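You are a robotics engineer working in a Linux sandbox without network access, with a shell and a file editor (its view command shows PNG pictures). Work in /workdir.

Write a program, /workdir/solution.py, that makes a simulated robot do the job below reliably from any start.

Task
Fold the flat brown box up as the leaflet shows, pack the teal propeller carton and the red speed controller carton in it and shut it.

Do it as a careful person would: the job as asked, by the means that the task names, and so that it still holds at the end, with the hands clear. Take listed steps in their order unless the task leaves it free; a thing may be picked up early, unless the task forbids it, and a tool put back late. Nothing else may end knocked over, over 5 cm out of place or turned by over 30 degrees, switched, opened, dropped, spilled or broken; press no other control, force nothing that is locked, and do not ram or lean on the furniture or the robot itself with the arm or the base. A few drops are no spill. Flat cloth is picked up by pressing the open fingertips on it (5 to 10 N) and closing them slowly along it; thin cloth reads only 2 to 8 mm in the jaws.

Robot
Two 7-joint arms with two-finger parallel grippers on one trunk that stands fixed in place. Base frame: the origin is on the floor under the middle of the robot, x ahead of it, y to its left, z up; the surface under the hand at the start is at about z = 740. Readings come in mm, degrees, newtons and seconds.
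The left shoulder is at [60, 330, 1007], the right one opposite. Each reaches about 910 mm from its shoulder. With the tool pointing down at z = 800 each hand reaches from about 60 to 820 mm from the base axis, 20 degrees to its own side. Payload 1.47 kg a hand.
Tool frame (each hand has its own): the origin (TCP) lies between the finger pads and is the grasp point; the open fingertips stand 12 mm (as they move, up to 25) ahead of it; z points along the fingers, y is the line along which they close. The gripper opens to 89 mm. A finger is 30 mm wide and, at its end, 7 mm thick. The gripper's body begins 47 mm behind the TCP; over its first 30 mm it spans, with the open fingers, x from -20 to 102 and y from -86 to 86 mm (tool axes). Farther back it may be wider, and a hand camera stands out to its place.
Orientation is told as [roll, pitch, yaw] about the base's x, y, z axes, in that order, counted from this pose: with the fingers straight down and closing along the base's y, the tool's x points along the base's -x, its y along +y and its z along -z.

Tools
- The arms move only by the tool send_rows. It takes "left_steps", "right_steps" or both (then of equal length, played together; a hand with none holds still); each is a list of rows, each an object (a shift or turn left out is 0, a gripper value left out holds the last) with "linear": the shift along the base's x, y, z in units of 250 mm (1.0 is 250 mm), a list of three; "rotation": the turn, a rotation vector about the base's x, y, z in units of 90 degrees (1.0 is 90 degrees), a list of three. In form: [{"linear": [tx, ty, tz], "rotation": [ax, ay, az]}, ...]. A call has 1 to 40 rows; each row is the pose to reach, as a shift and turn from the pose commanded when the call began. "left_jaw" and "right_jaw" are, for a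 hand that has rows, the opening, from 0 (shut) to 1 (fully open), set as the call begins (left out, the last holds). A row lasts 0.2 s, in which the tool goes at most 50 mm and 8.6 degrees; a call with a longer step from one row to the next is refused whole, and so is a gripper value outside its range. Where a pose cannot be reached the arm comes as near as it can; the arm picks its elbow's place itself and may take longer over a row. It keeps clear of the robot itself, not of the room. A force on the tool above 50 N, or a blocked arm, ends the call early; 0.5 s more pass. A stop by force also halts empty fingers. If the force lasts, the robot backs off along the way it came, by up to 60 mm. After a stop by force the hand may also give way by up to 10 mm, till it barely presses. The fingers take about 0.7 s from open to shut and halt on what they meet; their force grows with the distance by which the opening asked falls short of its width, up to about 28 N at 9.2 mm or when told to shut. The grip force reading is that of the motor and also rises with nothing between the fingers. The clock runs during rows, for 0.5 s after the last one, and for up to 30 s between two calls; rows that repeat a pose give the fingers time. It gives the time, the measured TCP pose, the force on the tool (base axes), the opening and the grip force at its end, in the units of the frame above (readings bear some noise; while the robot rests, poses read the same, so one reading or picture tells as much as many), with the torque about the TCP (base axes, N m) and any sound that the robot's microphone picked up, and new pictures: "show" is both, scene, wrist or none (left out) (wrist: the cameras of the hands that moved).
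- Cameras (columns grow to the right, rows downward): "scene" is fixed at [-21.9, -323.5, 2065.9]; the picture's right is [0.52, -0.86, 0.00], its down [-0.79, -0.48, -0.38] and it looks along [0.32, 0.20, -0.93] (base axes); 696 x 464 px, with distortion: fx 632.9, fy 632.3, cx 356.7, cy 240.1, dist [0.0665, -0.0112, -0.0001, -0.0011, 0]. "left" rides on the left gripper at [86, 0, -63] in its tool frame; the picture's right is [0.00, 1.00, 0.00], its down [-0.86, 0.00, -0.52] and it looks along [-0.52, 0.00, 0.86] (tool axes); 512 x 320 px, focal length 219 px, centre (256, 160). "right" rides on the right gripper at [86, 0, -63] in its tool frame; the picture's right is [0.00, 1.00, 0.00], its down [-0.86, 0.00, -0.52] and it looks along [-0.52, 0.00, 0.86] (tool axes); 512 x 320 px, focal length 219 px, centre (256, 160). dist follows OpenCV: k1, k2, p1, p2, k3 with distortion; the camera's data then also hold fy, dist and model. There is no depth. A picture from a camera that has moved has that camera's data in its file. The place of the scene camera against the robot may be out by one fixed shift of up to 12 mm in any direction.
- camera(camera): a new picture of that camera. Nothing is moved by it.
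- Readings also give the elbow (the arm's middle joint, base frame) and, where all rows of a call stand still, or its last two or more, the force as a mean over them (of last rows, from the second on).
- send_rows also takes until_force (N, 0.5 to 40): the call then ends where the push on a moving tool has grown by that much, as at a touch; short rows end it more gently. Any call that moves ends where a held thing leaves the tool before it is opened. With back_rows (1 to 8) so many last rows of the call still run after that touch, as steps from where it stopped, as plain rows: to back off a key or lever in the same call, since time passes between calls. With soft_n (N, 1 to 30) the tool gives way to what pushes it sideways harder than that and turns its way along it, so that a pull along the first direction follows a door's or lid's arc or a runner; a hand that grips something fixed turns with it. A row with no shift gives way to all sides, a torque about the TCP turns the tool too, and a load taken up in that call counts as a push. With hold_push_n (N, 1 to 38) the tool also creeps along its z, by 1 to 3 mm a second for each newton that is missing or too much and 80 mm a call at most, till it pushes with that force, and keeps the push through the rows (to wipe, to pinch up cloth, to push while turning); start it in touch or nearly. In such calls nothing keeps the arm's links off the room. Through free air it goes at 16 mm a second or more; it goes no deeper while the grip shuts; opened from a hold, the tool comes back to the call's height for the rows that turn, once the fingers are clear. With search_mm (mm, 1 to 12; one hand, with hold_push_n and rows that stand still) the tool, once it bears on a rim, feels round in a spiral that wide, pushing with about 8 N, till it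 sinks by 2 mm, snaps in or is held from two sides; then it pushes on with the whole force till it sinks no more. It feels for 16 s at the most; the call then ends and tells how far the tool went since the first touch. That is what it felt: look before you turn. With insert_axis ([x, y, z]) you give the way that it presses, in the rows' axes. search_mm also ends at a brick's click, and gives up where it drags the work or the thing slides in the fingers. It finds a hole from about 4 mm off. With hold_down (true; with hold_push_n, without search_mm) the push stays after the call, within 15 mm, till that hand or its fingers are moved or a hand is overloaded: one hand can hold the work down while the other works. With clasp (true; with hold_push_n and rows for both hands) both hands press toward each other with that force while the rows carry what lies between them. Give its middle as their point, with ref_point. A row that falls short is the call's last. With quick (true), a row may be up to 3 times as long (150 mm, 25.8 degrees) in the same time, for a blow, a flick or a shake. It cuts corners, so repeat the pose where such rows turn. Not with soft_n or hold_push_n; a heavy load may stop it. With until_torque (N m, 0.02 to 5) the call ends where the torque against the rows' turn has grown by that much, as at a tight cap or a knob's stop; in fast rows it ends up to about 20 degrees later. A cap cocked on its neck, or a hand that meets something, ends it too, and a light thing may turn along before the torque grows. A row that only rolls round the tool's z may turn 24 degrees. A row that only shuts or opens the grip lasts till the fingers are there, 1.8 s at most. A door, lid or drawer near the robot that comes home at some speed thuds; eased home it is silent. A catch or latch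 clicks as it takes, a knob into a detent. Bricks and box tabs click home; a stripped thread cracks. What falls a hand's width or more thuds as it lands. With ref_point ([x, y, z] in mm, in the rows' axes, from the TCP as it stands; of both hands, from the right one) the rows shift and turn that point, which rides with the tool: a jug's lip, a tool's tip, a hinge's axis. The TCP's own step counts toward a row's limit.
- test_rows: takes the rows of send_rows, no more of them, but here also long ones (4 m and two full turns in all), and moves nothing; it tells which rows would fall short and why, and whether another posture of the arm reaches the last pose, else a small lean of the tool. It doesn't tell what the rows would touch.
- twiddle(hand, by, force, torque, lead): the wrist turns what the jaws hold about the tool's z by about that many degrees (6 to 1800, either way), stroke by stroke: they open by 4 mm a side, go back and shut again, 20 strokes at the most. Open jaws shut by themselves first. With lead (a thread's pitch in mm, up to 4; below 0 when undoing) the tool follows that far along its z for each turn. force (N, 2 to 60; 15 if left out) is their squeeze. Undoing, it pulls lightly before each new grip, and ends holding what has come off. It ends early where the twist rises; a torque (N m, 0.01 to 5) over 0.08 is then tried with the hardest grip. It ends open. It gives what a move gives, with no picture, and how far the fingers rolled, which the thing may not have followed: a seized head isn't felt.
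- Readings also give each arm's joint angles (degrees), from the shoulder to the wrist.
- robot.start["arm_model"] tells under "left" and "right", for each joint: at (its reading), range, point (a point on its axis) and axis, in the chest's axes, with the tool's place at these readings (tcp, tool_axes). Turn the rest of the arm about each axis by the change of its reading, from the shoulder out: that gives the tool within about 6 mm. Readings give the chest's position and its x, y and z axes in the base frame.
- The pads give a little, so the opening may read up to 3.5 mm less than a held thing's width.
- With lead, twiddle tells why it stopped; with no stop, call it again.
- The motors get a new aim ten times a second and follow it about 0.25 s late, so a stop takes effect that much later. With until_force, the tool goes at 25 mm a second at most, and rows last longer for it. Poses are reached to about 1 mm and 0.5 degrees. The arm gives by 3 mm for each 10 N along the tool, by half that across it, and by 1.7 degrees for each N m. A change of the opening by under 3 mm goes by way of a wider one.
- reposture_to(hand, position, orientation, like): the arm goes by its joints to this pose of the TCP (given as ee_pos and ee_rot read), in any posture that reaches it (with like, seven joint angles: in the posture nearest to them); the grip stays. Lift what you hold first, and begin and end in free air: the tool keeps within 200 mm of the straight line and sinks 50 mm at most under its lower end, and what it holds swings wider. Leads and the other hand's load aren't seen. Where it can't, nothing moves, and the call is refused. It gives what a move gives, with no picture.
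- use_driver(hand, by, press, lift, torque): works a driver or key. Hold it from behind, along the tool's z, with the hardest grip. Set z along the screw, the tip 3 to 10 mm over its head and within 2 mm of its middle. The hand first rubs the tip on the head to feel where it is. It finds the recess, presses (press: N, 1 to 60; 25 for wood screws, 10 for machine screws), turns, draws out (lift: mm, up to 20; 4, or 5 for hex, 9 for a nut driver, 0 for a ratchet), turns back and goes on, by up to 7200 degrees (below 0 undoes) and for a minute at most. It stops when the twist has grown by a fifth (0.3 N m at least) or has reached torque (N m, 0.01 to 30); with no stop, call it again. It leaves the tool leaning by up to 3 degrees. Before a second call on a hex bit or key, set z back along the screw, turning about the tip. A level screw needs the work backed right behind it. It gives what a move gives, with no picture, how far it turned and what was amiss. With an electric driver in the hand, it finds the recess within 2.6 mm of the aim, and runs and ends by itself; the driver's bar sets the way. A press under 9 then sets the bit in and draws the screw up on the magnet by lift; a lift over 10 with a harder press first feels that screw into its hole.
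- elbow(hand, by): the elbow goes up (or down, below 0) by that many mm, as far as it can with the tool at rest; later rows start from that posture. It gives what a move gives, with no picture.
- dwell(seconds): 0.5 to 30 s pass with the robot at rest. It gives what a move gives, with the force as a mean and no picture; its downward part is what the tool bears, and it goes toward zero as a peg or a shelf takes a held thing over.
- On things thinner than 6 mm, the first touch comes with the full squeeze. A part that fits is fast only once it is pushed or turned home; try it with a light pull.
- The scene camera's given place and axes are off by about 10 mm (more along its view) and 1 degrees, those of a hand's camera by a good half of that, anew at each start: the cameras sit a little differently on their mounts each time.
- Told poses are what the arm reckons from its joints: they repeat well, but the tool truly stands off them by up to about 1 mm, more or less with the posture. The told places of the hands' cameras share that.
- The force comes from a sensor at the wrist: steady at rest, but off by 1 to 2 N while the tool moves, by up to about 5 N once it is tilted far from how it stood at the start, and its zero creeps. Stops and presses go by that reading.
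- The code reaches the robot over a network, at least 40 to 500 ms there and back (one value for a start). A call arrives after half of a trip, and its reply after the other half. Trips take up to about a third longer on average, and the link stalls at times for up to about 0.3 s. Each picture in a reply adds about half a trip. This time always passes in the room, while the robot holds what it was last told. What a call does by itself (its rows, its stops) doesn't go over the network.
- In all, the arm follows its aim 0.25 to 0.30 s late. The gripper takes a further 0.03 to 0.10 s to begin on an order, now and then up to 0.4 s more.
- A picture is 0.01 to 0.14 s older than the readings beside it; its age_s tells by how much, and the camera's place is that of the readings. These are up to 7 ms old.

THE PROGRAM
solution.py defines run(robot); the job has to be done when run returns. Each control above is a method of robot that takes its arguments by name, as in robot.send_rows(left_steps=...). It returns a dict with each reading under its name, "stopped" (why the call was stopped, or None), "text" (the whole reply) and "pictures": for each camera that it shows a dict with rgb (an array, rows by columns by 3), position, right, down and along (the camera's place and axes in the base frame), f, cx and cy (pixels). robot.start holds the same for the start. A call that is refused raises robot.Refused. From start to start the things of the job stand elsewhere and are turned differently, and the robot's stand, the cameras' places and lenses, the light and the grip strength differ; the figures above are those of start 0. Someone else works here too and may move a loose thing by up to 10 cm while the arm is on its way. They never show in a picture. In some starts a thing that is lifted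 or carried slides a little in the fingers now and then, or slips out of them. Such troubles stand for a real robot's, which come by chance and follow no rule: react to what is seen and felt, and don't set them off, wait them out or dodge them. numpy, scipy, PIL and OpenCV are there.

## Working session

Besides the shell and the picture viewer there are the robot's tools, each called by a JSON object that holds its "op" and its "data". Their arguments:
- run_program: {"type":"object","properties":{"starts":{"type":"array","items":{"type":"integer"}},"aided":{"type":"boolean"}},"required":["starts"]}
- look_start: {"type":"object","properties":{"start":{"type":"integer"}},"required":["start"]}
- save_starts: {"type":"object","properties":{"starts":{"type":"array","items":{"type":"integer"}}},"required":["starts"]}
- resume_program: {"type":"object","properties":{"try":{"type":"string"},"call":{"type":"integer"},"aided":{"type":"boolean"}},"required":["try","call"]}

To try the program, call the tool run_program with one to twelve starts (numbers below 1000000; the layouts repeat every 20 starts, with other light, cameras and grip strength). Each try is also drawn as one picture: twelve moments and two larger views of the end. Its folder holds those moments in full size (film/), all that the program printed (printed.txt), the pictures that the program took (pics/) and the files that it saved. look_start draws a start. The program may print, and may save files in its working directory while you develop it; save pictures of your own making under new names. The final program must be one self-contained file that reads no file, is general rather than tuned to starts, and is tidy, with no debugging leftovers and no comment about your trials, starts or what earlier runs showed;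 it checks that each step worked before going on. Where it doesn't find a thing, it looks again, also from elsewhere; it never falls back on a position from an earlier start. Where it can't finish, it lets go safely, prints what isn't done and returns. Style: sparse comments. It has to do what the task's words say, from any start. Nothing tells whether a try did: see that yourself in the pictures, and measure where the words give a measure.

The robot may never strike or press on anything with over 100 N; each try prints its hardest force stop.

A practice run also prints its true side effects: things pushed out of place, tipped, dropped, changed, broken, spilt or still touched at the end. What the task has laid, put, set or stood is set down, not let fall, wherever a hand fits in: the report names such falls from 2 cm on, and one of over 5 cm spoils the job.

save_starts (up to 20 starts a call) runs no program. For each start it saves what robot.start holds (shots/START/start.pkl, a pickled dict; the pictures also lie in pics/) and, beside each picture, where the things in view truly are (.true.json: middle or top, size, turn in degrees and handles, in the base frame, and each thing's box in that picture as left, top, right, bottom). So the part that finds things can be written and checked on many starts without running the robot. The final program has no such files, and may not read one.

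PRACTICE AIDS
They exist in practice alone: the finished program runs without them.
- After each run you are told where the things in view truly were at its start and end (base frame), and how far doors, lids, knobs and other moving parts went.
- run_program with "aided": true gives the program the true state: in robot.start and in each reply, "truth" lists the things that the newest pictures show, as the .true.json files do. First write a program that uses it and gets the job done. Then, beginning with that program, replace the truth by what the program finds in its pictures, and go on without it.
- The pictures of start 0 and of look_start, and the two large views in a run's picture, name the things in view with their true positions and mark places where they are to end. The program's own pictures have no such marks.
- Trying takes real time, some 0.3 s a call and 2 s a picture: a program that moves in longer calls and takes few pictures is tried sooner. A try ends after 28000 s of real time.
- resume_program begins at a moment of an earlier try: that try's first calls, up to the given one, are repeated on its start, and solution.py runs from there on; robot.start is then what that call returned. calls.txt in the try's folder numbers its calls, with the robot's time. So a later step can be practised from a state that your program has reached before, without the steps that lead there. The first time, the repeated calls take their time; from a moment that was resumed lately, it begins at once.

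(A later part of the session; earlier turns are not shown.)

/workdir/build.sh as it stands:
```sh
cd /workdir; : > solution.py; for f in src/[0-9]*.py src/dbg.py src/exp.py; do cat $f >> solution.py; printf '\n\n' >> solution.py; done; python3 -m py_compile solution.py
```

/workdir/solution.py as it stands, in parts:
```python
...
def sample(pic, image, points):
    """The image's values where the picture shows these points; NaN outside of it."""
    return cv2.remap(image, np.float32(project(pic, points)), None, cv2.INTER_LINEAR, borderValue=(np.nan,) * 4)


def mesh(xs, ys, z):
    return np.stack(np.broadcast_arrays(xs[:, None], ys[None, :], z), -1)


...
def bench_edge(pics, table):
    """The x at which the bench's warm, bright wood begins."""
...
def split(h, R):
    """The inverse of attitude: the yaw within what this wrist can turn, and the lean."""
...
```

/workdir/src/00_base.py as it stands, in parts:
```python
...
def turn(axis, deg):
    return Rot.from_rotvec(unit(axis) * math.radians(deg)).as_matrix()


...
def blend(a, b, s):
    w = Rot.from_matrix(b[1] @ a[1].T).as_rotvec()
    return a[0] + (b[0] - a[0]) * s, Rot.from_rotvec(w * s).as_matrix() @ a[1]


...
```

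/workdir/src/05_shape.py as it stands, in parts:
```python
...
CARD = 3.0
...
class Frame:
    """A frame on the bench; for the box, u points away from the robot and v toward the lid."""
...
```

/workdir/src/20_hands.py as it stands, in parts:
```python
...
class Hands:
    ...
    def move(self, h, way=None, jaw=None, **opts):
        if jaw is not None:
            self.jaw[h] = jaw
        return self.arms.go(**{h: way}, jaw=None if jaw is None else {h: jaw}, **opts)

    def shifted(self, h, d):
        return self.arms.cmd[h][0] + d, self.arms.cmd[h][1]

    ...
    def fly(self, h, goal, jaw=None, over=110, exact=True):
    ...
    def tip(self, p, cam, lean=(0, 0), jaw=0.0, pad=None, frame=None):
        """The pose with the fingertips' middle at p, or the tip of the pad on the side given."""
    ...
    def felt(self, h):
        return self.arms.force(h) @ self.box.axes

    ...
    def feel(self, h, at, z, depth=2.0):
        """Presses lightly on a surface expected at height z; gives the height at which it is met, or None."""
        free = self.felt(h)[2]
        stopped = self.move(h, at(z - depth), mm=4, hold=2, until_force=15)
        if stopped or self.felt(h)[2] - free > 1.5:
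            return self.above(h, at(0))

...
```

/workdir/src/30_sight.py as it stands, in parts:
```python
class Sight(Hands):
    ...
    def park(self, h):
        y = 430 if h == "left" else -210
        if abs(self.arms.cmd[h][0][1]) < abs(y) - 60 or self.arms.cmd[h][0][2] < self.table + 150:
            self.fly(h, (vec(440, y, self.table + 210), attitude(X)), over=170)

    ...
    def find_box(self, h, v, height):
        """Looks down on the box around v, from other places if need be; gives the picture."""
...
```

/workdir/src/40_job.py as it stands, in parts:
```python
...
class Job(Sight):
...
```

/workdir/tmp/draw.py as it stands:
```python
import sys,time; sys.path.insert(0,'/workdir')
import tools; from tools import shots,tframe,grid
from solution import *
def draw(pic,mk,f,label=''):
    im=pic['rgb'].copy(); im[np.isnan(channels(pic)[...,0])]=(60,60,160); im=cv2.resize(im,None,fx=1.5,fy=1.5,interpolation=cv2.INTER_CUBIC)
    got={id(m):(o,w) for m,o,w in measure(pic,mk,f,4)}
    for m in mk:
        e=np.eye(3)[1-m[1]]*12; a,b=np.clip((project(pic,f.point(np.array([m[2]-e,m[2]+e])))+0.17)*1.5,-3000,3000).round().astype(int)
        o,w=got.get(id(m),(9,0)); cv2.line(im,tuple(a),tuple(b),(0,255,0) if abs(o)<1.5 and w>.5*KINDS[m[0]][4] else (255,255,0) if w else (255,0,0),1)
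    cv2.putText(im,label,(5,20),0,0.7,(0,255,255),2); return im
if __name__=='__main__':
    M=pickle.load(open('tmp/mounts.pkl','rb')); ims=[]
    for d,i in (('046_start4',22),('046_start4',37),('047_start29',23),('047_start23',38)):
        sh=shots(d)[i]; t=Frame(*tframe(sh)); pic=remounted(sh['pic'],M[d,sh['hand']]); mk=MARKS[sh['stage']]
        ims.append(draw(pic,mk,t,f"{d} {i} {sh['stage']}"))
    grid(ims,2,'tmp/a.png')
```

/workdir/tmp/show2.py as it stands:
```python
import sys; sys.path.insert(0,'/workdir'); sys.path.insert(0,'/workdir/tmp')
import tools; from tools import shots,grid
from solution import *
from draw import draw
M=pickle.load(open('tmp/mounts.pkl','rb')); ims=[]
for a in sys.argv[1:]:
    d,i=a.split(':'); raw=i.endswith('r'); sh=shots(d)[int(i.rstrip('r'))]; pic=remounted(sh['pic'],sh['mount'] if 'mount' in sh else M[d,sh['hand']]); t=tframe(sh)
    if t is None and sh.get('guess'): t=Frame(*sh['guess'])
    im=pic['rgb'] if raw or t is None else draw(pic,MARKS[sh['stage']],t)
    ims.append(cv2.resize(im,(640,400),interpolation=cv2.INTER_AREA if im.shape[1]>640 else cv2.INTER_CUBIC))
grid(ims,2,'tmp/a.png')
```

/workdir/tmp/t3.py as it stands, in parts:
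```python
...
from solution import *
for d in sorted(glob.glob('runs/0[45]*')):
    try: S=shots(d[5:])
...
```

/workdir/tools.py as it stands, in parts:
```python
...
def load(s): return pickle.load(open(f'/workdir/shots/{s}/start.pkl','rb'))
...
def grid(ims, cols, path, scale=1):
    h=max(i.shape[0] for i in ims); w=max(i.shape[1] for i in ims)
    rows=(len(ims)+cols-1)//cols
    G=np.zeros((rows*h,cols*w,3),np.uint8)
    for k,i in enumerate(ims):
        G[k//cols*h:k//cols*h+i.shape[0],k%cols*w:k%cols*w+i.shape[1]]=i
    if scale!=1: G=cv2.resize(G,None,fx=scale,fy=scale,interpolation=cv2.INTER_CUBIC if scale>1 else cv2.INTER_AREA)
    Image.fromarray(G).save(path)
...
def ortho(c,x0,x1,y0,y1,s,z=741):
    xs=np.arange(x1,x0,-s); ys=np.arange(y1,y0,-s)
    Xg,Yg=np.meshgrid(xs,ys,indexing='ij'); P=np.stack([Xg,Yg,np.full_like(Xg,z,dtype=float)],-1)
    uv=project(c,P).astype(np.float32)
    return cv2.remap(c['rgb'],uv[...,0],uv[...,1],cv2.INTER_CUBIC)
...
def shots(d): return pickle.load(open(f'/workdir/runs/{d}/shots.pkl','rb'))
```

```bash
cd /workdir; tail -32 runs/056_start20/log.txt | head -22| cut -c1-220; echo; sed -n '/ swing .* 0 /,$p' runs/056_start24/log.txt | cut -c1-150 | head -70
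```

```text
648s swept r 3.0  [-0.0 226.6 27.6] F [-1.9 2.9 0.4] flap=135 box [-0.4 2.4] 1 9
651s back r  [0.3 280.4 72.3] F [-0.8 0.3 -0.5] flap=71 box [-0.4 2.4] 1 9
   see 38 r open [384.3 163.3 0.2] 18.8 [5.4 9.1] err [0.0 0.1 -0.6]
689s repost r  -341 -301 [-0.4 0.8 0.1] [ 59   7 -60 132  14  26 -12] 
   see 39 r open teal 20.0 [635.7 -336.7] 0.98 err [-0.3 0.3 0.6]
   see 40 r open teal 20.0 [714.0 -322.0] 1.00 err [1.0 -1.0 0.4]
   see 41 r open teal 20.0 [712.8 -322.8] 0.99 err [-0.2 -1.8 -0.2]
709s gripped r 39.2  [327.1 488.0 3.0] F [-1.0 -0.1 -0.1]  box [-0.3 -0.7] 1 
722s carried r 39.2  [31.5 8.4 71.3] F [0.3 2.7 -0.8] top=78 bw=14 box [-154.8 -143.3] 3 1
  ! 725s set_down ['the right wrist leant on something, up to 6 N'] stopped in row 12 (right hand): the force on the tool changed by as much as was asked; the
725s down r 39.2 28.4 stopped [32.8 8.4 34.3] F [-1.0 0.1 -0.3]  box [-154.8 -145.3] 3 1
742s down r 39.2 -0.3 stopped [327.4 488.6 2.6] F [-0.8 0.2 0.3] sR=91 box [-155.8 -144.3] 0 
   see 42 r open [268.5 306.9 -1.3] 6.0 [0.2 6.3] err [38.5 1.5 -0.9]
   see 43 r open [268.4 306.8 -1.3] 6.3 [0.3 6.2] err [38.5 1.4 -0.9]
   see 44 r open [395.3 151.1 -5.2] 4.5 [2.5 0.0] err [152.3 165.1 -4.7]
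   see 45 r open [302.9 306.7 -1.0] 4.9 [0.0 5.5] err [74.1 0.1 -0.5]
   see 46 r open [396.9 159.0 -4.5] 5.1 [2.1 0.6] err [155.8 153.3 -4.1]
   see 47 r open [268.6 306.8 -1.6] 6.6 [0.2 5.9] err [37.6 1.8 -1.1]
Stopped: the box is not to be seen. Not done: pack the cartons, shut the lid.
Traceback (most recent call last):
  File "solution.py", line 1353, in run
    step()

449s swing l 0  [0.1 278.5 19.2] F [-1.9 5.0 1.7] bw=3 lid=-1 flap=63 box [-1.0 5.1] 0 
454s left l  [1.2 292.4 134.4] F [0.7 0.4 0.1] bw=8 flap=30 box [-1.0 5.1] 0 
   see 28 l open [398.6 95.7 -1.4] 14.5 [5.4 4.8] err [2.9 1.7 -0.6]
469s touch r 4.7  [-0.0 158.6 4.7] F [-1.3 -1.7 4.5]  box [-1.5 -1.8] 0 9
477s eased r 5  [-0.1 158.9 3.3] F [-1.7 -2.4 31.5]  box [-1.5 -1.8] 0 9
478s hold r  [-0.1 158.9 3.3] F [-1.7 -2.5 31.7]  box [-1.5 -1.8] 0 9
   see 29 l lid [397.8 92.2 -1.0] 14.6 [8.3 4.4] err [1.1 -1.8 -0.1]
485s bench l 0.5  [112.9 198.2 2.7] F [0.6 0.0 5.1]  box [-0.9 1.8] 0 9
488s preload l -10.9 12.3 1  [100.4 197.9 5.5] F [12.4 0.1 0.0] wR=4 box [-0.9 1.8] 0 9
490s arc l 6 12.4  [99.7 198.1 10.3] F [12.6 -0.3 -0.1] wR=10 box [-0.9 1.8] 0 9
492s arc l 15 12.6  [97.7 198.3 16.8] F [13.2 0.1 0.0] wR=20 box [-0.9 1.8] 0 9
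494s arc l 30 10.4  [93.4 197.9 25.6] F [10.7 -0.0 2.6] wR=34 box [-0.9 1.8] 0 9
496s arc l 52 9.9  [83.3 198.0 36.2] F [8.8 1.6 5.9] wR=55 box [-0.9 1.8] 0 9
   see 30 l lid [398.1 92.3 -0.9] 13.2 [7.6 4.2] err [1.3 -1.7 -0.1]
511s swept l 4.5  [30.7 214.7 9.7] F [0.3 1.1 4.9] wR=172 box [-1.1 1.7] 0 9
515s back l  [95.6 214.8 72.5] F [-0.3 0.4 0.3] wR=94 box [-1.1 1.7] 0 9
522s bench l 0.8  [-111.3 197.5 4.1] F [-0.3 -0.0 -0.2]  box [-1.1 1.7] 0 9
529s preload l -26.7 2.0 3  [-76.8 198.0 6.1] F [-2.0 -0.0 3.5]  box [-1.1 1.7] 0 9
530s arc l 6 0.2  [-75.8 198.4 10.8] F [-0.3 0.5 0.1]  box [-1.1 1.7] 0 9
533s arc l 15 -0.0  [-71.3 198.3 17.6] F [-0.2 0.3 -0.1]  box [-1.1 1.7] 0 9
535s arc l 30 -0.2  [-64.3 197.8 25.7] F [0.1 0.6 0.5]  box [-1.1 1.7] 0 9
537s arc l 52 -0.6  [-53.4 198.2 35.3] F [0.0 -0.2 -0.1]  box [-1.1 1.7] 0 9
   see 31 l one wing [398.7 92.5 -0.9] 12.1 [6.2 4.8] err [2.0 -1.5 -0.1]
551s swept l 0.5  [-27.1 214.7 9.5] F [-0.6 0.3 0.5]  box [-1.7 1.5] 0 9
555s back l  [-94.5 215.4 74.3] F [-0.1 0.2 0.1]  box [-1.8 2.5] 0 9
558s bench l 0.6  [-110.2 197.7 2.8] F [-1.6 -2.0 4.9]  box [-1.8 2.5] 0 9
562s preload l -6.0 17.9 1  [-108.4 197.7 1.7] F [-17.7 -3.3 5.4]  box [-1.8 2.5] 0 9
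564s arc l 6 13.4  [-109.3 197.8 1.9] F [-14.4 -4.5 -9.5]  box [-1.8 2.5] 0 9
565s arc l 15 0.2  [-94.0 197.8 15.9] F [-0.2 0.4 0.2]  box [-1.8 2.5] 0 9
567s arc l 30 0.4  [-87.5 198.0 23.2] F [-0.5 0.4 0.3]  box [-1.8 2.5] 0 9
569s arc l 52 0.3  [-78.7 198.0 31.8] F [-0.8 0.5 0.2]  box [-1.8 2.5] 0 9
   see 32 l one wing [398.8 92.6 -1.0] 12.0 [5.9 4.5] err [1.8 -2.4 -0.0]
583s swept l 0.3  [-27.6 215.2 9.9] F [-0.4 0.4 0.1]  box [-1.8 2.4] 0 9
587s back l  [-94.3 215.2 74.3] F [0.3 0.6 0.0]  box [-1.8 2.4] 0 9
590s bench l -1.0  [-111.2 197.7 1.3] F [-2.7 -0.0 2.6]  box [-1.8 2.4] 0 9
595s preload l -6.0 20.3 2  [-109.6 198.1 0.8] F [-20.9 0.9 4.0]  box [-1.8 2.4] 0 9
596s arc l 6 13.4  [-110.1 198.2 1.2] F [-15.3 -1.1 -11.2]  box [-1.8 2.4] 0 9
598s arc l 15 -0.4  [-92.7 198.7 15.4] F [-0.2 -0.1 0.3]  box [-1.8 2.4] 0 9
600s arc l 30 -0.3  [-87.1 198.2 22.5] F [-0.3 0.1 0.2]  box [-1.8 2.4] 0 9
601s arc l 52 -0.3  [-78.8 198.1 30.0] F [-0.3 0.6 0.2]  box [-1.8 2.4] 0 9
   see 33 l one wing [398.7 92.9 -1.0] 12.4 [5.8 4.5] err [1.8 -2.1 -0.1]
615s swept l 0.6  [-28.4 214.9 10.4] F [-0.0 0.1 -0.1]  box [-1.7 2.1] 0 9
618s back l  [-94.3 215.0 74.2] F [-0.1 -0.1 0.1]  box [-1.7 2.1] 0 9
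622s bench l -1.0  [-111.3 197.8 1.2] F [-3.0 1.1 2.1]  box [-1.7 2.1] 0 9
626s preload l -6.0 20.3 2  [-109.6 197.8 0.7] F [-20.4 0.6 4.7]  box [-1.7 2.1] 0 9
628s arc l 6 0.4  [-95.8 197.7 9.7] F [-0.5 0.5 0.1]  box [-1.7 2.1] 0 9
630s arc l 15 0.2  [-91.7 197.4 15.4] F [-0.3 0.4 0.3]  box [-1.7 2.1] 0 9
632s arc l 30 0.1  [-86.0 198.2 22.8] F [-0.3 0.2 0.2]  box [-1.7 2.1] 0 9
633s arc l 52 -0.3  [-77.8 197.9 30.4] F [-0.3 0.4 -0.2]  box [-1.7 2.1] 0 9
   see 34 l one wing [398.7 93.0 -1.0] 12.2 [5.9 4.6] err [1.7 -2.0 -0.0]
646s swept l 0.5  [-28.2 216.1 10.2] F [-0.3 0.3 0.3]  box [-1.7 2.0] 0 9
650s back l  [-94.8 215.7 73.9] F [-0.4 0.5 0.0]  box [-1.7 2.0] 0 9
Stopped: a lid wing could not be folded up. Not done: fold the lid's wings and flap, pack the cartons, shut the lid.
Traceback (most recent call last):
  File "solution.py", line 1353, in run
    step()
    ~~~~^^
  File "solution.py", line 1196, in lid
    self.fold(h, "a lid wing", (s * WING, 198), (s * WING, 215), (s, 0), WING_DEPTH, (0, 1), 172, 1.5)
    ~~~~~~~~~^^^^^^^^^^^^^^^^^^^^^^^^^^^^^^^^^^^^^^^^^^^^^^^^^^^^^^^^^^^^^^^^^^^^^^^^^^^^^^^^^^^^^^^^^
  File "solution.py", line 1066, in fold
    raise Unfinished(f"{what} could not be folded up")
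<run_path>.Unfinished: a lid wing could not be folded up

edge 217.0 [(58, '[400.0 -130.0]', '[515.0 270.0]'), (25, '[355.0 365.0]', '[515.0 635.0]'), (25, '[395.0 400.0]', '[515.0 635.0]')]
{}{}
```

View /workdir/runs/056_start20/film.png

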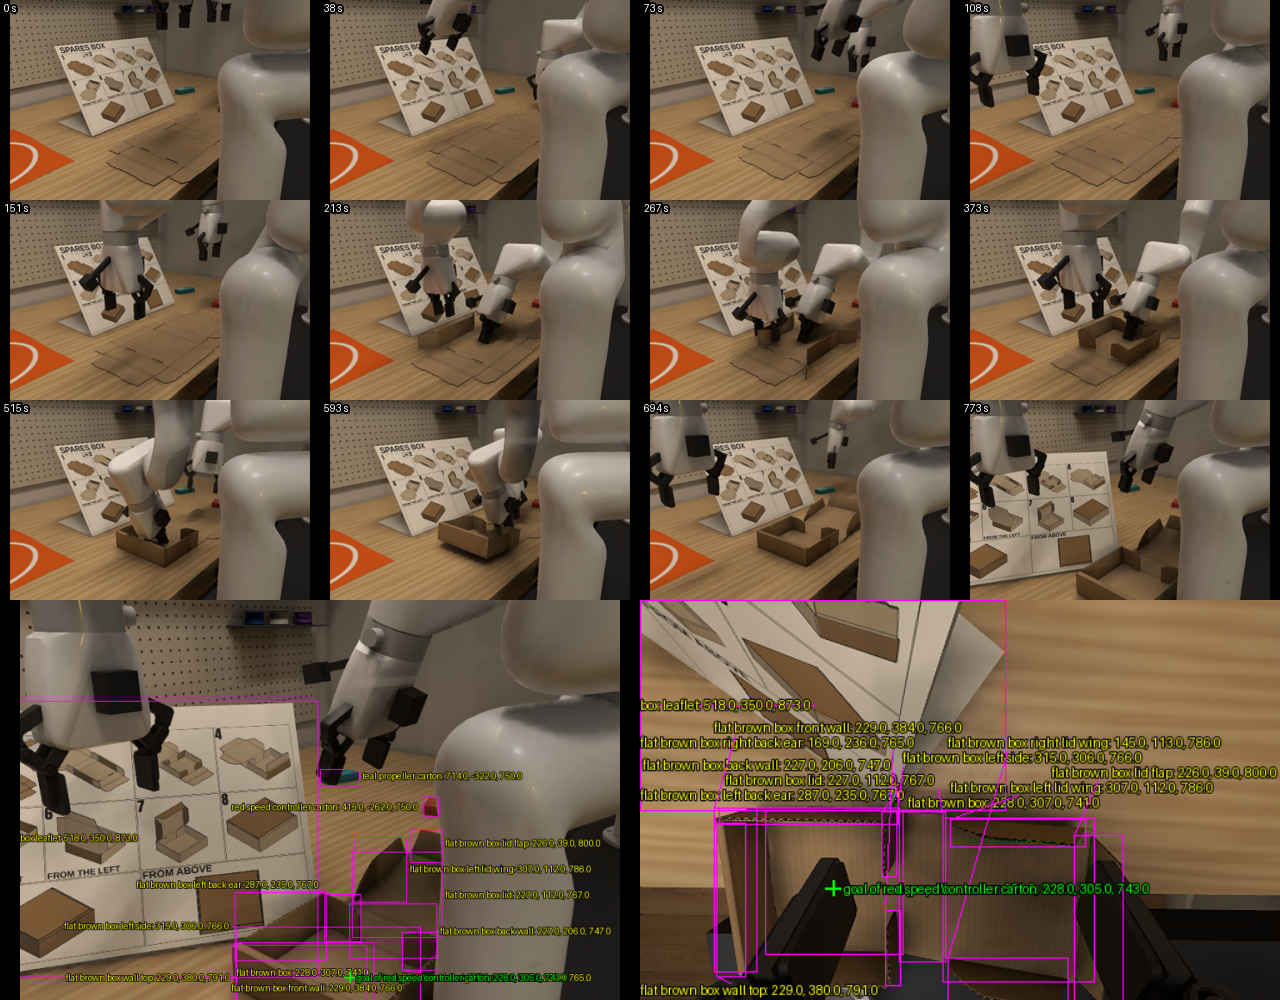

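```bash
cd /workdir; ls runs/056_start24/film; python3 - <<'E'
from tools import *
import glob
S=shots('056_start24')
for i in (29,30,31,32): print(i,[(t['name'][15:],t['centre'],t.get('now')) for t in S[i]['truth'] if 'lid' in t['name']])
for d in ('056_start20','056_start34','056_start24'):
  print([t for sh in shots(d) for t in sh['truth'] if 'leaflet' in t['name']][0])
fs=sorted(glob.glob('runs/056_start24/film/*'))
ims=[cv2.resize(np.array(Image.open(f).convert('RGB')),(640,427)) for f in fs[9:11]]+[cv2.resize(S[i]['pic']['rgb'],(640,400)) for i in (30,32)]
grid(ims,2,'tmp/a.png')
E
for f in runs/05[0-6]*/log.txt; do echo -n "${f:5:11} "; sed -n '/ left . /,$p' $f | grep -E 'bench|preload' | awk '{printf "%s ", ($2=="bench"? "| z"$4 : $4" "$5" "$7" "$9" "$13)}'; echo; done
```

```text
00_0s.png
01_30s.png
02_68s.png
03_93s.png
04_133s.png
05_167s.png
06_233s.png
07_289s.png
08_403s.png
09_473s.png
10_618s.png
11_660s.png
29 [('lid', [400.0, 291.0, 741.0], 0.1), ('right lid wing', [501.0, 292.0, 742.0], 0.2), ('left lid wing', [300.0, 295.0, 742.0], 0.3), ('lid flap', [402.0, 379.0, 752.0], 30.2)]
30 [('lid', [400.0, 291.0, 741.0], 0.1), ('right lid wing', [499.0, 292.0, 749.0], 23.0), ('left lid wing', [299.0, 295.0, 742.0], 0.3), ('lid flap', [401.0, 379.0, 752.0], 30.2)]
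31 [('lid', [400.0, 291.0, 741.0], 0.1), ('right lid wing', [481.0, 293.0, 760.0], 93.6), ('left lid wing', [299.0, 295.0, 742.0], 0.3), ('lid flap', [401.0, 379.0, 752.0], 30.1)]
32 [('lid', [400.0, 291.0, 741.0], 0.1), ('right lid wing', [481.0, 293.0, 760.0], 93.5), ('left lid wing', [300.0, 296.0, 742.0], 0.3), ('lid flap', [402.0, 380.0, 752.0], 30.1)]
{'name': 'box leaflet', 'centre': [673.0, 35.0, 873.0], 'size': [420.0, 193.0, 265.0], 'yaw': -91.0, 'tilt': 0, 'foot_top_z': [740.0, 1005.0]}
{'name': 'box leaflet', 'centre': [686.0, 23.0, 873.0], 'size': [420.0, 193.0, 265.0], 'yaw': -93.0, 'tilt': 0, 'foot_top_z': [740.0, 1005.0]}
{'name': 'box leaflet', 'centre': [758.0, -14.0, 873.0], 'size': [420.0, 193.0, 265.0], 'yaw': -74.0, 'tilt': 0, 'foot_top_z': [740.0, 1005.0]}
050_start21 | z0.5 -9.2 13.0 [102.7 5.5] -0.5] | z0.4 -12.2 12.8 [-98.9 2.4] 4.4] 
050_start26 | z0.8 -10.5 12.1 [100.9 6.7] 0.0] | z-1.6 -9.7 12.2 [-101.6 -0.4] 3.0] 
050_start30 
050_start31 | z0.7 -10.3 12.9 [101.5 6.4] 0.6] | z1.2 -11.6 14.5 [-99.1 3.3] 4.3] 
051_start0/ 
053_start21 
054_start30 
054_start32 | z0.4 -10.9 12.3 [102.2 5.7] 0.4] | z0.7 -12.0 13.9 [-100.2 2.5] 4.4] 
054_start33 | z0.5 -9.7 13.6 [100.8 6.0] -0.2] | z0.9 -8.8 12.6 [-101.5 2.9] 4.0] 
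054_start46 | z-0.0 -8.7 14.2 [102.3 6.7] 0.0] | z0.8 -13.7 13.8 [-98.7 1.8] 4.0] 
055_start30 
055_start34 
055_start36 | z0.7 -9.6 12.6 [101.3 6.7] 0.2] | z1.0 -10.6 13.3 [-100.8 2.9] 4.0] 
055_start37 | z0.2 -10.4 13.1 [101.5 4.9] -0.4] | z0.3 -11.3 13.6 [-100.2 2.4] 4.2] 
055_start38 | z0.7 -10.4 12.6 [101.3 7.1] -0.3] | z0.6 -9.8 13.0 [-101.8 2.5] 5.4] 
055_start39 | z-0.7 -9.1 13.0 [102.0 5.4] 0.1] | z-0.0 -12.0 13.2 [-100.1 1.8] 5.3] 
056_start20 | z0.3 -10.3 12.3 [102.0 6.2] -0.2] | z0.8 -11.1 13.3 [-100.4 2.8] 1.1] 
056_start23 | z0.5 -9.8 13.4 [101.9 7.0] -0.3] | z0.8 -10.9 13.4 [-100.3 3.2] 4.0] | z-2.2 -11.9 14.8 [-100.8 -1.1] 3.0] 
056_start24 | z0.5 -10.9 12.3 [100.4 5.5] 0.0] | z0.8 -26.7 2.0 [-76.8 6.1] 3.5] | z0.6 -6.0 17.9 [-108.4 1.7] 5.4] | z-1.0 -6.0 20.3 [-109.6 0.8] 4.0] | z-1.0 -6.0 20.3 [-109.6 0.7] 4.7] 
056_start25 | z0.6 -8.9 12.8 [102.2 6.1] -0.3] | z-1.8 -11.5 13.5 [-100.7 -0.4] 3.7] 
056_start30 | z0.6 -9.9 13.9 [101.8 6.9] 0.4] | z0.7 -11.2 12.8 [-99.8 3.0] 3.7] 
056_start34 
```

View /workdir/tmp/a.png

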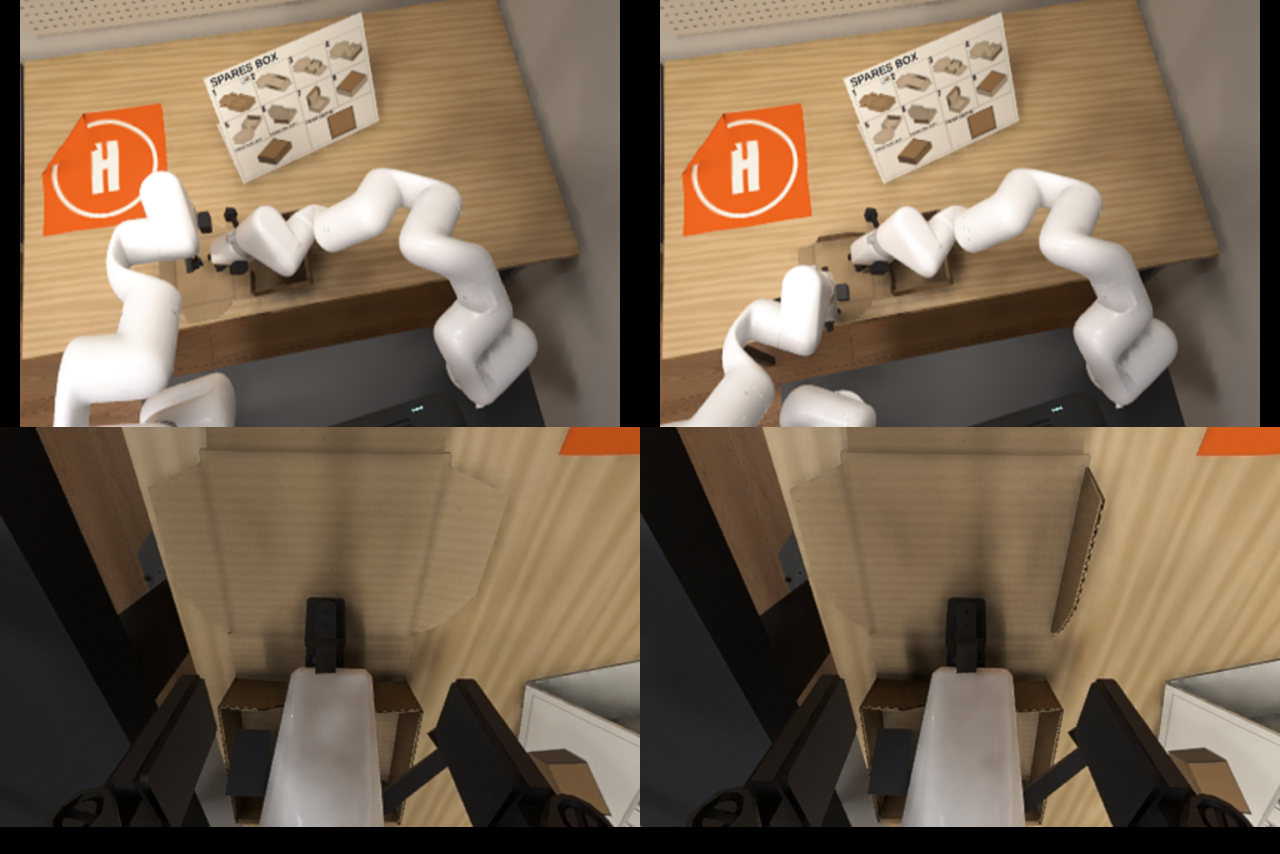

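```bash
cd /workdir; cat > tmp/t4.py <<'E'
import sys,glob; sys.path.insert(0,'/workdir'); sys.path.insert(0,'/workdir/tmp')
from tools import shots,grid,ortho
from solution import *
ims=[]
for d in sys.argv[1:]:
    S=shots(d); pics=[S[0]['pic'],S[1]['pic']]; e=bench_edge(pics,740); print(d,e)
    for p,(y0,y1) in zip(pics,((-100,500),(-450,150))):
        im=ortho(p,100,500,y0,y1,1.0,740).copy(); cv2.line(im,(0,int(500-e)),(600,int(500-e)),(0,255,0),1); ims.append(im)
grid(ims,2,'tmp/a.png')
E
python3 tmp/t4.py 056_start24 056_start20 056_start34
```

```text
056_start24 217.0
056_start20 223.0
056_start34 226.0
```

View /workdir/tmp/a.png

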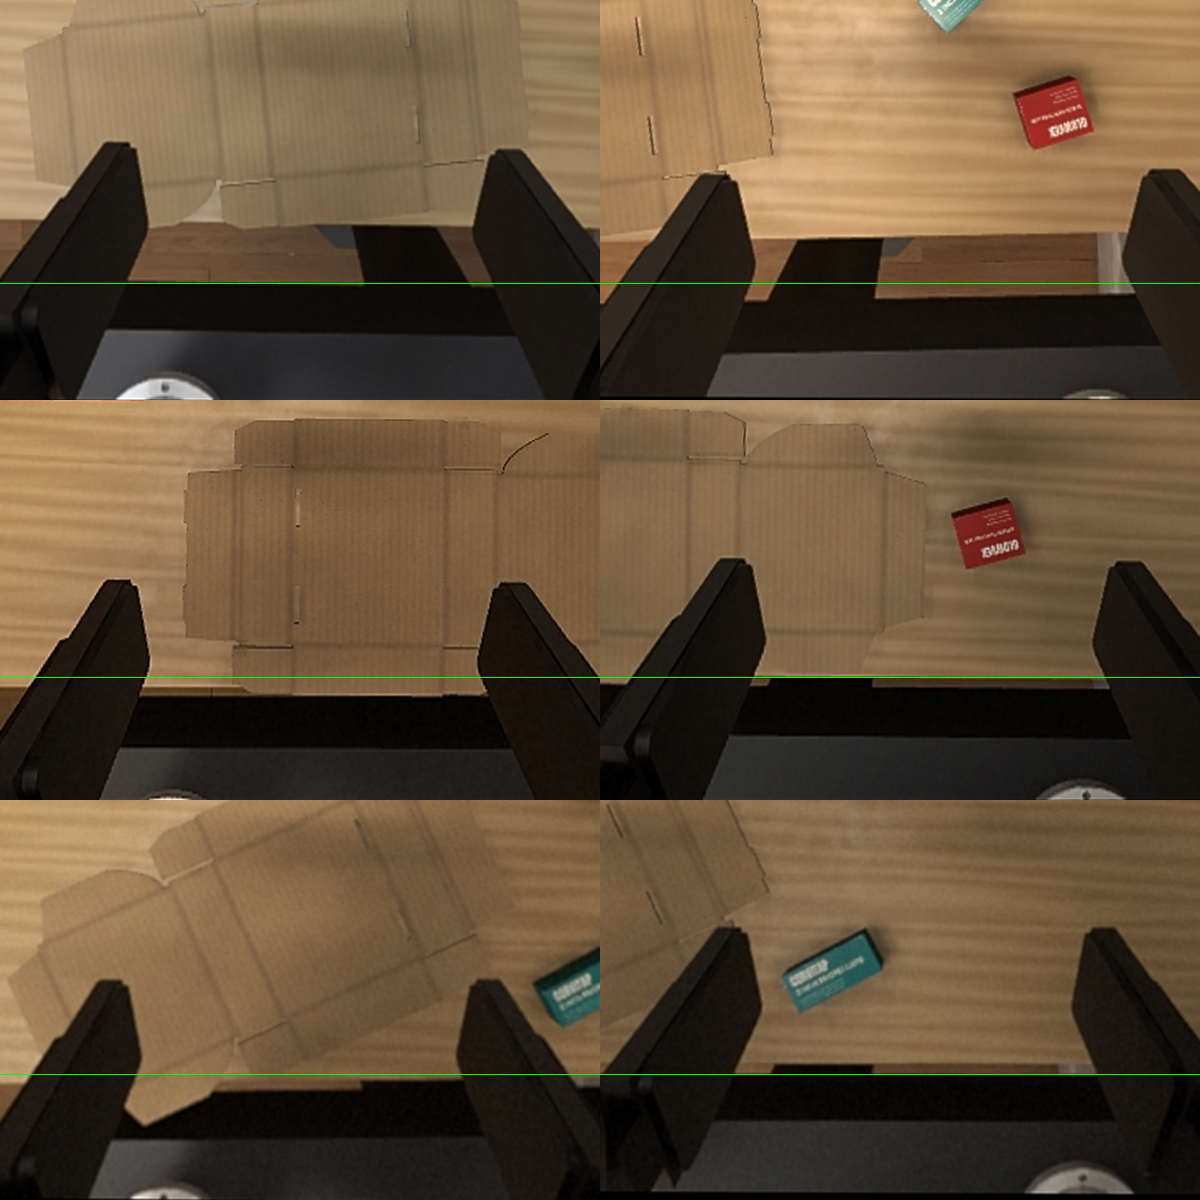

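```bash
cd /workdir; cat > tmp/t5.py <<'E'
import sys,glob; sys.path.insert(0,'/workdir'); sys.path.insert(0,'/workdir/tmp')
from tools import shots,grid,ortho
from solution import *
D={}
for d in sorted(glob.glob('runs/0[45]*')):
    try: S=shots(d[5:])
    except Exception: continue
    if len(S)>3 and abs(S[0]['pose'][0][0]-440)<3 and S[0]['pose'][0][2]>1010 and S[0]['hand']=='left' and S[1]['hand']=='right': D[int(d.split('start')[1])]=[s['pic'] for s in S[:4]]
pickle.dump(D,open('tmp/edges.pkl','wb'))
ims=[]
for s,pics in sorted(D.items()):
    im=np.hstack([ortho(p,150,520,y0,y1,2.0,740) for p,(y0,y1) in zip(pics,((50,350),(-320,-20)))]).copy()
    e=bench_edge(pics[:2],740); cv2.line(im,(130,int((520-e)/2)),(170,int((520-e)/2)),(0,255,0),1); cv2.putText(im,f'{s} {e:.0f}',(3,15),0,0.5,(255,255,0),1); ims.append(im)
grid(ims,4,'tmp/a.png')
E
python3 tmp/t5.py
```

```text
(no output)
```

View /workdir/tmp/a.png

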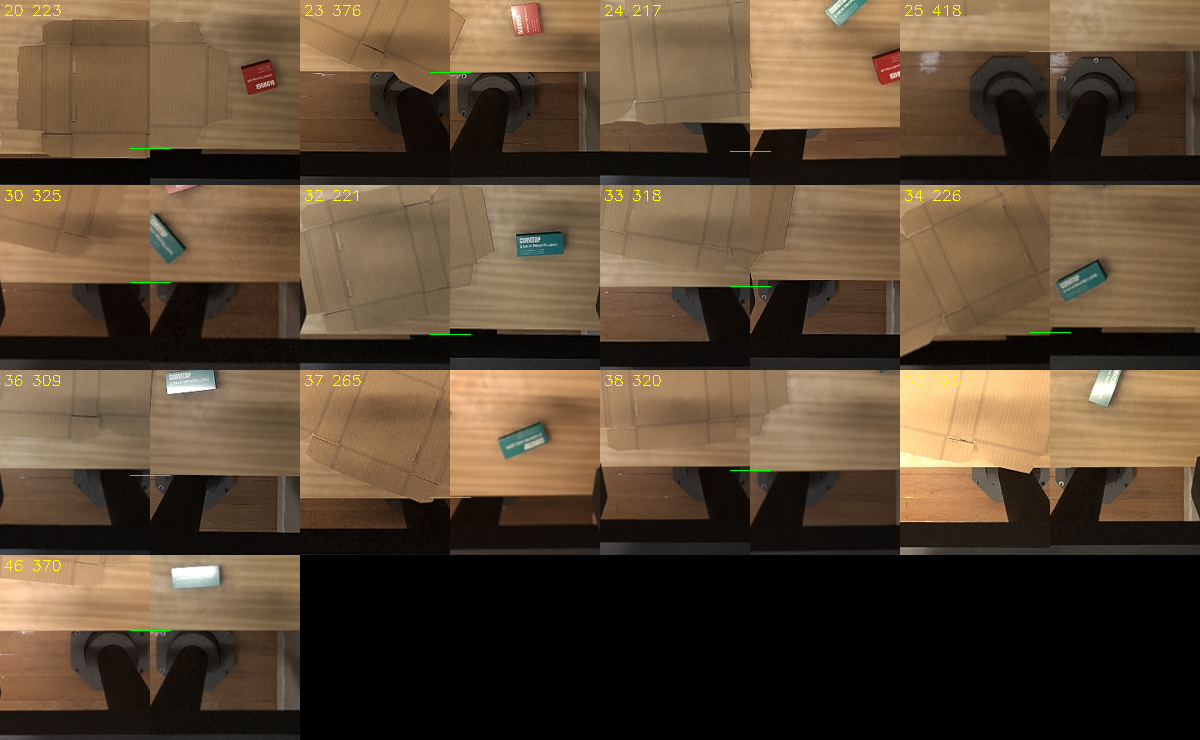

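```bash
cd /workdir; cat > tmp/t6.py <<'E'
import sys,glob; sys.path.insert(0,'/workdir'); sys.path.insert(0,'/workdir/tmp')
from solution import *
D=pickle.load(open('tmp/edges.pkl','rb'))
for s,pics in sorted(D.items()):
    xs=np.arange(150.0,500); out=[]
    cuts=[np.nan_to_num(sample(p,np.log(np.float32(p['rgb'][...,1])+20),mesh(xs,ys,740))) for p,ys in zip(pics,(np.arange(60.0,320,3),np.arange(-290.0,-30,3)))]
    for q in (50,30):
        prof=np.percentile(np.hstack(cuts),q,axis=1); rise=prof[16:]-prof[:-16]
        pk=[(int(xs[i+8]),round(float(rise[i]),2)) for i in range(len(rise)) if rise[i]>0.12 and rise[i]==rise[max(0,i-12):i+13].max()]
        out.append(pk)
    print(s,*out,sep=' | ')
E
python3 tmp/t6.py; grep -B7 -A6 '! 424s' runs/056_start23/log.txt | cut -c1-170; grep -B1 'preload\|swept' runs/056_start23/log.txt | head -40 | cut -c1-120; tail -22 runs/056_start30/log.txt | head -10 | cut -c1-120; python3 tmp/show2.py 056_start30:47 056_start30:47r 056_start30:49 056_start30:50
```

```text
20 | [(209, 1.29), (475, 0.32)] | [(218, 1.57), (475, 0.32)]
23 | [(211, 0.8), (346, 0.43), (371, 0.6), (459, 0.17)] | [(225, 0.17), (289, 0.23), (346, 0.55), (383, 0.62), (460, 0.18)]
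24 | [(212, 1.0), (269, 0.56), (471, 0.14)] | [(219, 0.2), (267, 1.06), (474, 0.16)]
25 | [(213, 0.73), (332, 0.29), (414, 0.6)] | [(271, 0.19), (336, 0.45), (373, 0.14), (413, 0.65)]
30 | [(213, 0.82), (327, 0.89), (459, 0.15)] | [(217, 0.16), (273, 0.25), (324, 1.28), (462, 0.19)]
32 | [(227, 1.63)] | [(227, 1.58), (484, 0.12)]
33 | [(217, 1.03), (324, 0.71)] | [(215, 0.18), (228, 0.22), (276, 0.4), (289, 0.41), (324, 1.01), (478, 0.13)]
34 | [(220, 1.27)] | [(231, 1.49)]
36 | [(216, 0.91), (317, 0.69)] | [(203, 0.43), (281, 0.27), (316, 1.32)]
37 | [(210, 0.7), (266, 0.92), (465, 0.2)] | [(210, 0.26), (262, 1.24), (468, 0.22)]
38 | [(216, 0.8), (323, 0.92), (462, 0.14)] | [(226, 0.12), (280, 0.4), (323, 1.27), (462, 0.16)]
39 | [(222, 1.07), (328, 0.64), (456, 0.13)] | [(211, 0.46), (280, 0.21), (320, 1.22), (463, 0.16)]
46 | [(215, 0.87), (339, 0.35), (375, 0.82), (450, 0.16)] | [(207, 0.26), (273, 0.3), (336, 0.42), (374, 0.9), (455, 0.22)]
385s hold l  [1.7 -15.8 3.6] F [-1.3 -0.2 30.9]  box [-1.0 -0.0] 0 
   see 29 r sides [472.9 184.9 -1.3] 28.6 [13.6 10.2] err [-0.7 0.1 -0.5]
   see 30 r sides [472.9 184.7 -1.3] 28.3 [13.3 9.5] err [-0.8 0.3 -0.5]
397s ear1 r  [73.9 107.1 14.8] F [0.6 1.2 0.8] sL=92 ebL=48 box [-0.9 -0.3] 0 
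408s ear r 9.2  [81.8 41.4 78.4] F [-0.2 0.8 -0.1] sL=86 ebL=95 box [-0.9 -0.3] 0 
   see 31 r sides [472.8 184.9 -1.2] 26.1 [12.7 11.1] err [-1.1 0.1 -0.5]
419s ear1 r  [-73.9 107.9 15.7] F [-1.4 1.1 -0.3] sR=91 ebR=48 box [-0.8 -0.1] 0 
  ! 424s ear [] stopped in row 3 (left hand): the force on the tool passed its limit at 50 N (the readings are from after the stop); the commanded pose is now the measure
427s ear r 9.6  [-83.4 40.9 79.4] F [-0.2 0.5 -0.3] sR=80 ebR=93 box [-0.8 0.9] 0 
   see 32 l ears [472.0 183.4 -0.9] 14.7 [6.2 7.0] err [0.9 0.6 -0.3]
446s touch r 4.3  [1.3 39.4 4.4] F [-1.1 1.4 2.9]  box [0.0 -0.6] 0 
453s eased r 4  [2.4 38.2 2.9] F [-1.9 2.4 30.8]  box [1.0 -1.6] 0 
454s hold r  [2.4 38.2 2.9] F [-2.0 2.3 30.9]  box [1.0 -1.6] 0 
   see 33 l ears [472.6 185.0 -0.7] 18.1 [11.1 4.6] err [0.3 0.0 -0.2]
215s bench l 0.7  [126.0 -9.2 2.8] F [-0.5 0.4 2.9]  box [0.5 -1.1] 0 
218s preload l -10.8 12.7 1  [113.9 -9.6 7.4] F [12.6 0.5 -0.3] sL=5 box [0.5 -1.1] 0 
--
   see 23 l flat [470.2 185.1 -0.2] 26.4 [13.7 7.7] err [-0.2 0.9 -0.0]
243s swept l 13.9  [27.9 -29.9 18.0] F [5.2 -2.0 13.1] sL=160 efL=-74 ebL=-74 box [-0.2 -0.9] 0 
--
252s bench l 0.8  [-124.1 -9.6 4.3] F [0.0 0.1 0.1]  box [-0.2 -0.9] 0 
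258s preload l -29.1 1.6 3  [-86.4 -9.6 6.0] F [-1.7 0.4 2.8]  box [-0.2 -0.9] 0 
--
   see 24 l one side [470.4 185.0 -0.2] 25.1 [11.8 8.0] err [-0.1 1.0 0.0]
282s swept l 0.2  [-26.2 -29.6 17.1] F [0.0 0.1 0.2]  box [0.6 -1.0] 0 
--
291s bench l 0.8  [-124.1 -10.5 3.6] F [0.1 0.1 -0.1]  box [0.6 -1.0] 0 
298s preload l -13.9 13.8 4  [-110.8 -12.3 2.0] F [-13.9 1.1 2.8]  box [2.6 -1.0] -1 
--
   see 25 l one side [475.6 185.2 -1.0] 21.8 [13.1 6.1] err [0.1 0.8 -0.1]
322s swept l 25.5  [-30.2 -31.7 23.9] F [-15.3 -4.1 20.1] sR=150 efR=-34 ebR=-34 box [0.4 -0.8] 0 
--
466s bench l 0.6  [-0.1 -167.2 2.8] F [-3.7 -1.2 7.3]  box [0.2 0.0] 0 
469s preload l -9.1 13.9 1  [1.0 -157.5 3.1] F [0.8 -13.8 1.3]  box [0.2 0.0] 0 
--
566s bench r 0.5  [-0.1 296.8 2.7] F [-2.0 1.6 6.2]  box [-0.2 0.6] 1 
569s preload r -9.9 13.3 1  [0.3 288.3 2.6] F [-2.2 14.1 4.2]  box [-0.2 0.6] 1 
--
643s bench r 0.5  [111.6 198.1 2.6] F [-0.9 1.2 3.1]  box [-1.5 3.3] 1 10
646s preload r -9.8 13.4 1  [101.9 198.4 7.0] F [13.1 -1.2 -0.3] wL=7 box [-1.5 3.3] 1 10
--
   see 41 r lid [474.9 185.0 -0.8] 13.2 [6.7 4.6] err [-0.1 -3.0 -0.7]
668s swept r 3.5  [29.1 215.4 9.6] F [1.0 1.5 3.3] wL=172 box [-1.9 3.0] 1 10
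--
676s bench r 0.8  [-111.4 197.8 4.4] F [-0.1 0.7 0.3]  box [-1.9 3.0] 1 10
680s preload r -10.9 13.4 1  [-100.3 197.5 3.2] F [-13.4 0.9 4.0]  box [-1.9 3.0] 1 10
--
   see 42 r one wing [474.9 184.5 -0.7] 11.7 [6.0 4.5] err [-0.4 -2.5 -0.7]
700s swept r 0.3  [-28.2 215.0 9.2] F [-0.2 0.5 0.2]  box [-1.8 2.5] 1 10
--
708s bench r -2.2  [-111.6 198.8 0.0] F [-0.2 0.4 1.6]  box [-1.8 2.5] 1 10
714s preload r -11.9 14.8 3  [-100.8 198.0 -1.1] F [-14.8 1.1 3.0]  box [-1.8 2.5] 1 10
--
   see 43 r one wing [474.3 184.6 0.0] 12.7 [5.4 4.9] err [-0.5 -2.6 -0.2]
   see 50 l open [496.0 88.9 -1.1] 9.6 [2.9 3.3] err [0.7 -3.4 -0.5]
   see 51 l open [496.7 88.9 -0.7] 10.0 [3.4 3.3] err [-0.2 -3.1 0.0]
Stopped: the box is not to be seen. Not done: shut the lid.
raceback (most recent call last):
  File "solution.py", line 1353, in run
    step()
    ~~~~^^
  File "solution.py", line 1330, in shut
    self.tuck_lid()
    ~~~~~~~~~~~~~^^
```

View /workdir/tmp/a.png

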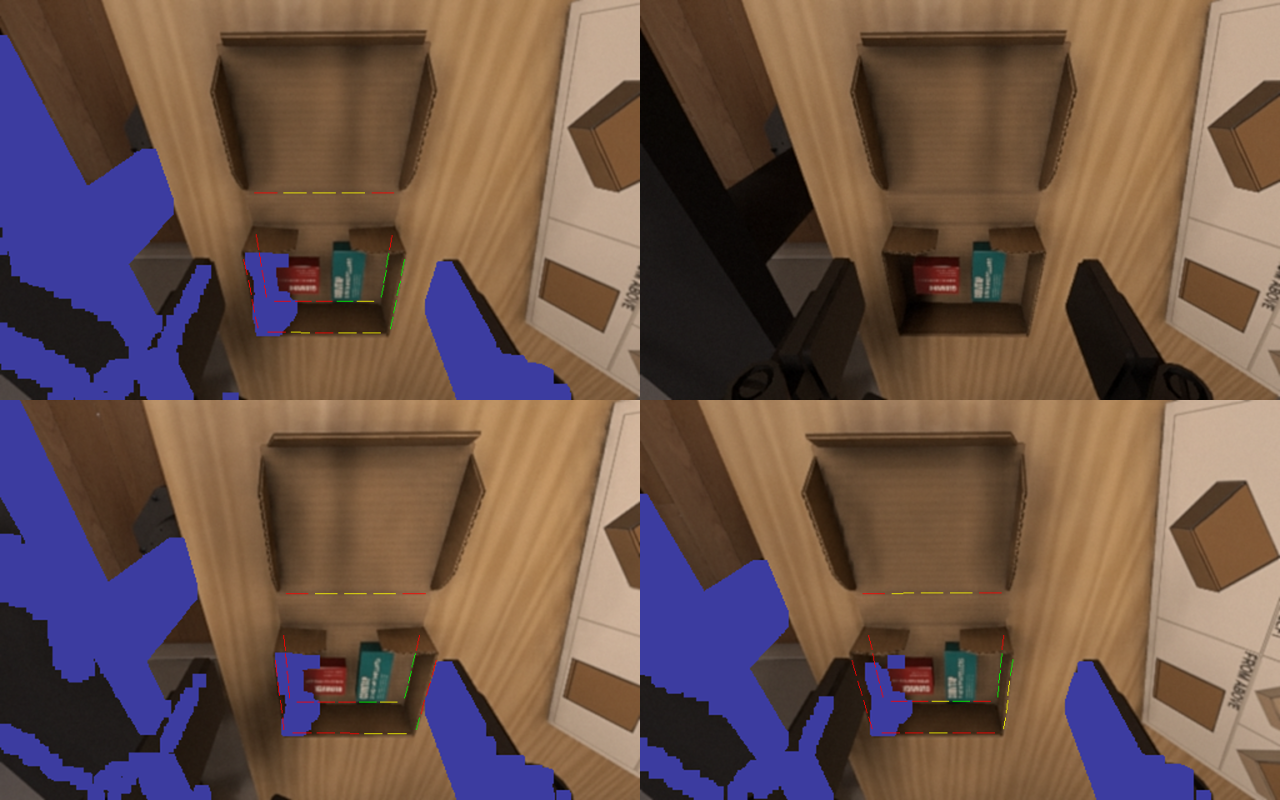

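```bash
cd /workdir; grep -n 'see\|shoved\|bench\|square' runs/056_start34/log.txt | tail -9 | cut -c1-130; sed -n 44,56p runs/056_start34/calls.txt; cat tmp/trk2.py
cat > src/exp.py <<'E'
def drag(self,h,place,push):
    v=60.0
    at=lambda f,z: self.tip((0,v,z),(1,0),jaw=80,frame=f)
    self.fly(h,at(self.box,CARD+8),80)
    free=self.felt(h)
    z=self.feel(h,lambda z: at(self.box,z),CARD); self.log('touch',h,z)
    z-=0.33*push
    self.move(h,at(self.box,z),mm=4,hold=1); self.log('pressed',h)
    a,b=at(self.box,z),at(place,z)
    for s in (0.1,0.3,0.6,1):
        self.move(h,blend(a,b,s),mm=10,deg=3,hold=1); self.log('drag',h,s)
    self.box=place
    self.move(h,[self.shifted(h,6*Z),self.shifted(h,70*Z)],mm=20); self.log('up',h)
@quiet
def run(robot):
    j=Job(robot); j.edge=226; j.box=Frame((397,178,740),turn(Z,24.5)@Y); j.clutter=[]
    j.park('right')
    drag(j,'left',Frame((399,95,740),Y),8)
    j.find_box('left',60,260)
    drag(j,'left',Frame((330,150,740),turn(Z,-20)@Y),5)
    j.find_box('left',60,260)
    drag(j,'left',Frame((399,95,740),Y),12)
    j.find_box('left',60,260)
E
bash build.sh
```

```text
14:   see 9 r flat teal 20.0 [327.5 -94.2] 1.00 err [6.5 -8.2 0.1]
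17:   see 10 r flat teal 20.0 [391.5 -294.4] 0.97 err [10.5 -0.4 0.1]
18:   see 11 l flat [392.6 181.7 24.7] 34.2 [11.2 12.0] err [0.1 4.4 0.3]
19:78s square l 6.4 -86.7 24.7  [85.1 15.8 248.5] F [-0.0 -0.5 0.2]  box [-0.3 -3.9] -1 
20:84s bench l 1.4  [163.9 -90.0 5.0] F [-0.3 0.6 3.6]  box [-0.3 -3.9] -1 
21:87s shoved l  [155.1 -90.9 8.0] F [-0.3 -0.4 0.0]  box [-1.0 -0.8] 1 
22:   see 12 l flat [369.5 174.9 19.4] 32.8 [12.5 12.6] err [0.4 3.8 0.5]
23:91s square l 29.5 -79.9 19.4  [105.2 20.8 248.0] F [-0.1 -0.7 -0.3]  box [-0.5 -2.9] 0 
29:  File "solution.py", line 926, in square_up
44 58.3 s camera
45 59.6 s send_rows
46 61.8 s send_rows
47 63.5 s send_rows
48 66.3 s send_rows
49 69.1 s send_rows
50 70.3 s send_rows
51 71.7 s send_rows
52 72.7 s send_rows
53 74.0 s send_rows
54 75.4 s send_rows
55 76.2 s send_rows
56 76.3 s camera
import sys,time,glob,os; sys.path.insert(0,'/workdir')
import tools; from tools import shots
from solution import *
M=pickle.load(open('tmp/mounts.pkl','rb'))
for d in sorted({k[0] for k in M})+[os.path.basename(p) for p in sorted(glob.glob('runs/*')) if int(p[5:8])>=49]:
    for i,sh in enumerate(shots(d)):
        t=tframe(sh)
        if sh['stage'] not in sys.argv[1].split(',') or t is None: continue
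        tcp=t.local(sh['pose'][0])
        if np.linalg.norm(tcp[:2])>200: continue
        pic=remounted(sh['pic'],sh['mount'] if 'mount' in sh else M[d,sh['hand']]); mk=MARKS[sh['stage']]
        sc,f=search(pic,mk,t,16,np.arange(-4.5,5,1.5)); f,sup=refine(pic,mk,f)
        print(d,i,sh['stage'],int(tcp[1]),f'{sc:.1f}',f1(sup),f1([*t.local(f.origin)[:2],f.skew()-t.skew()]))
```

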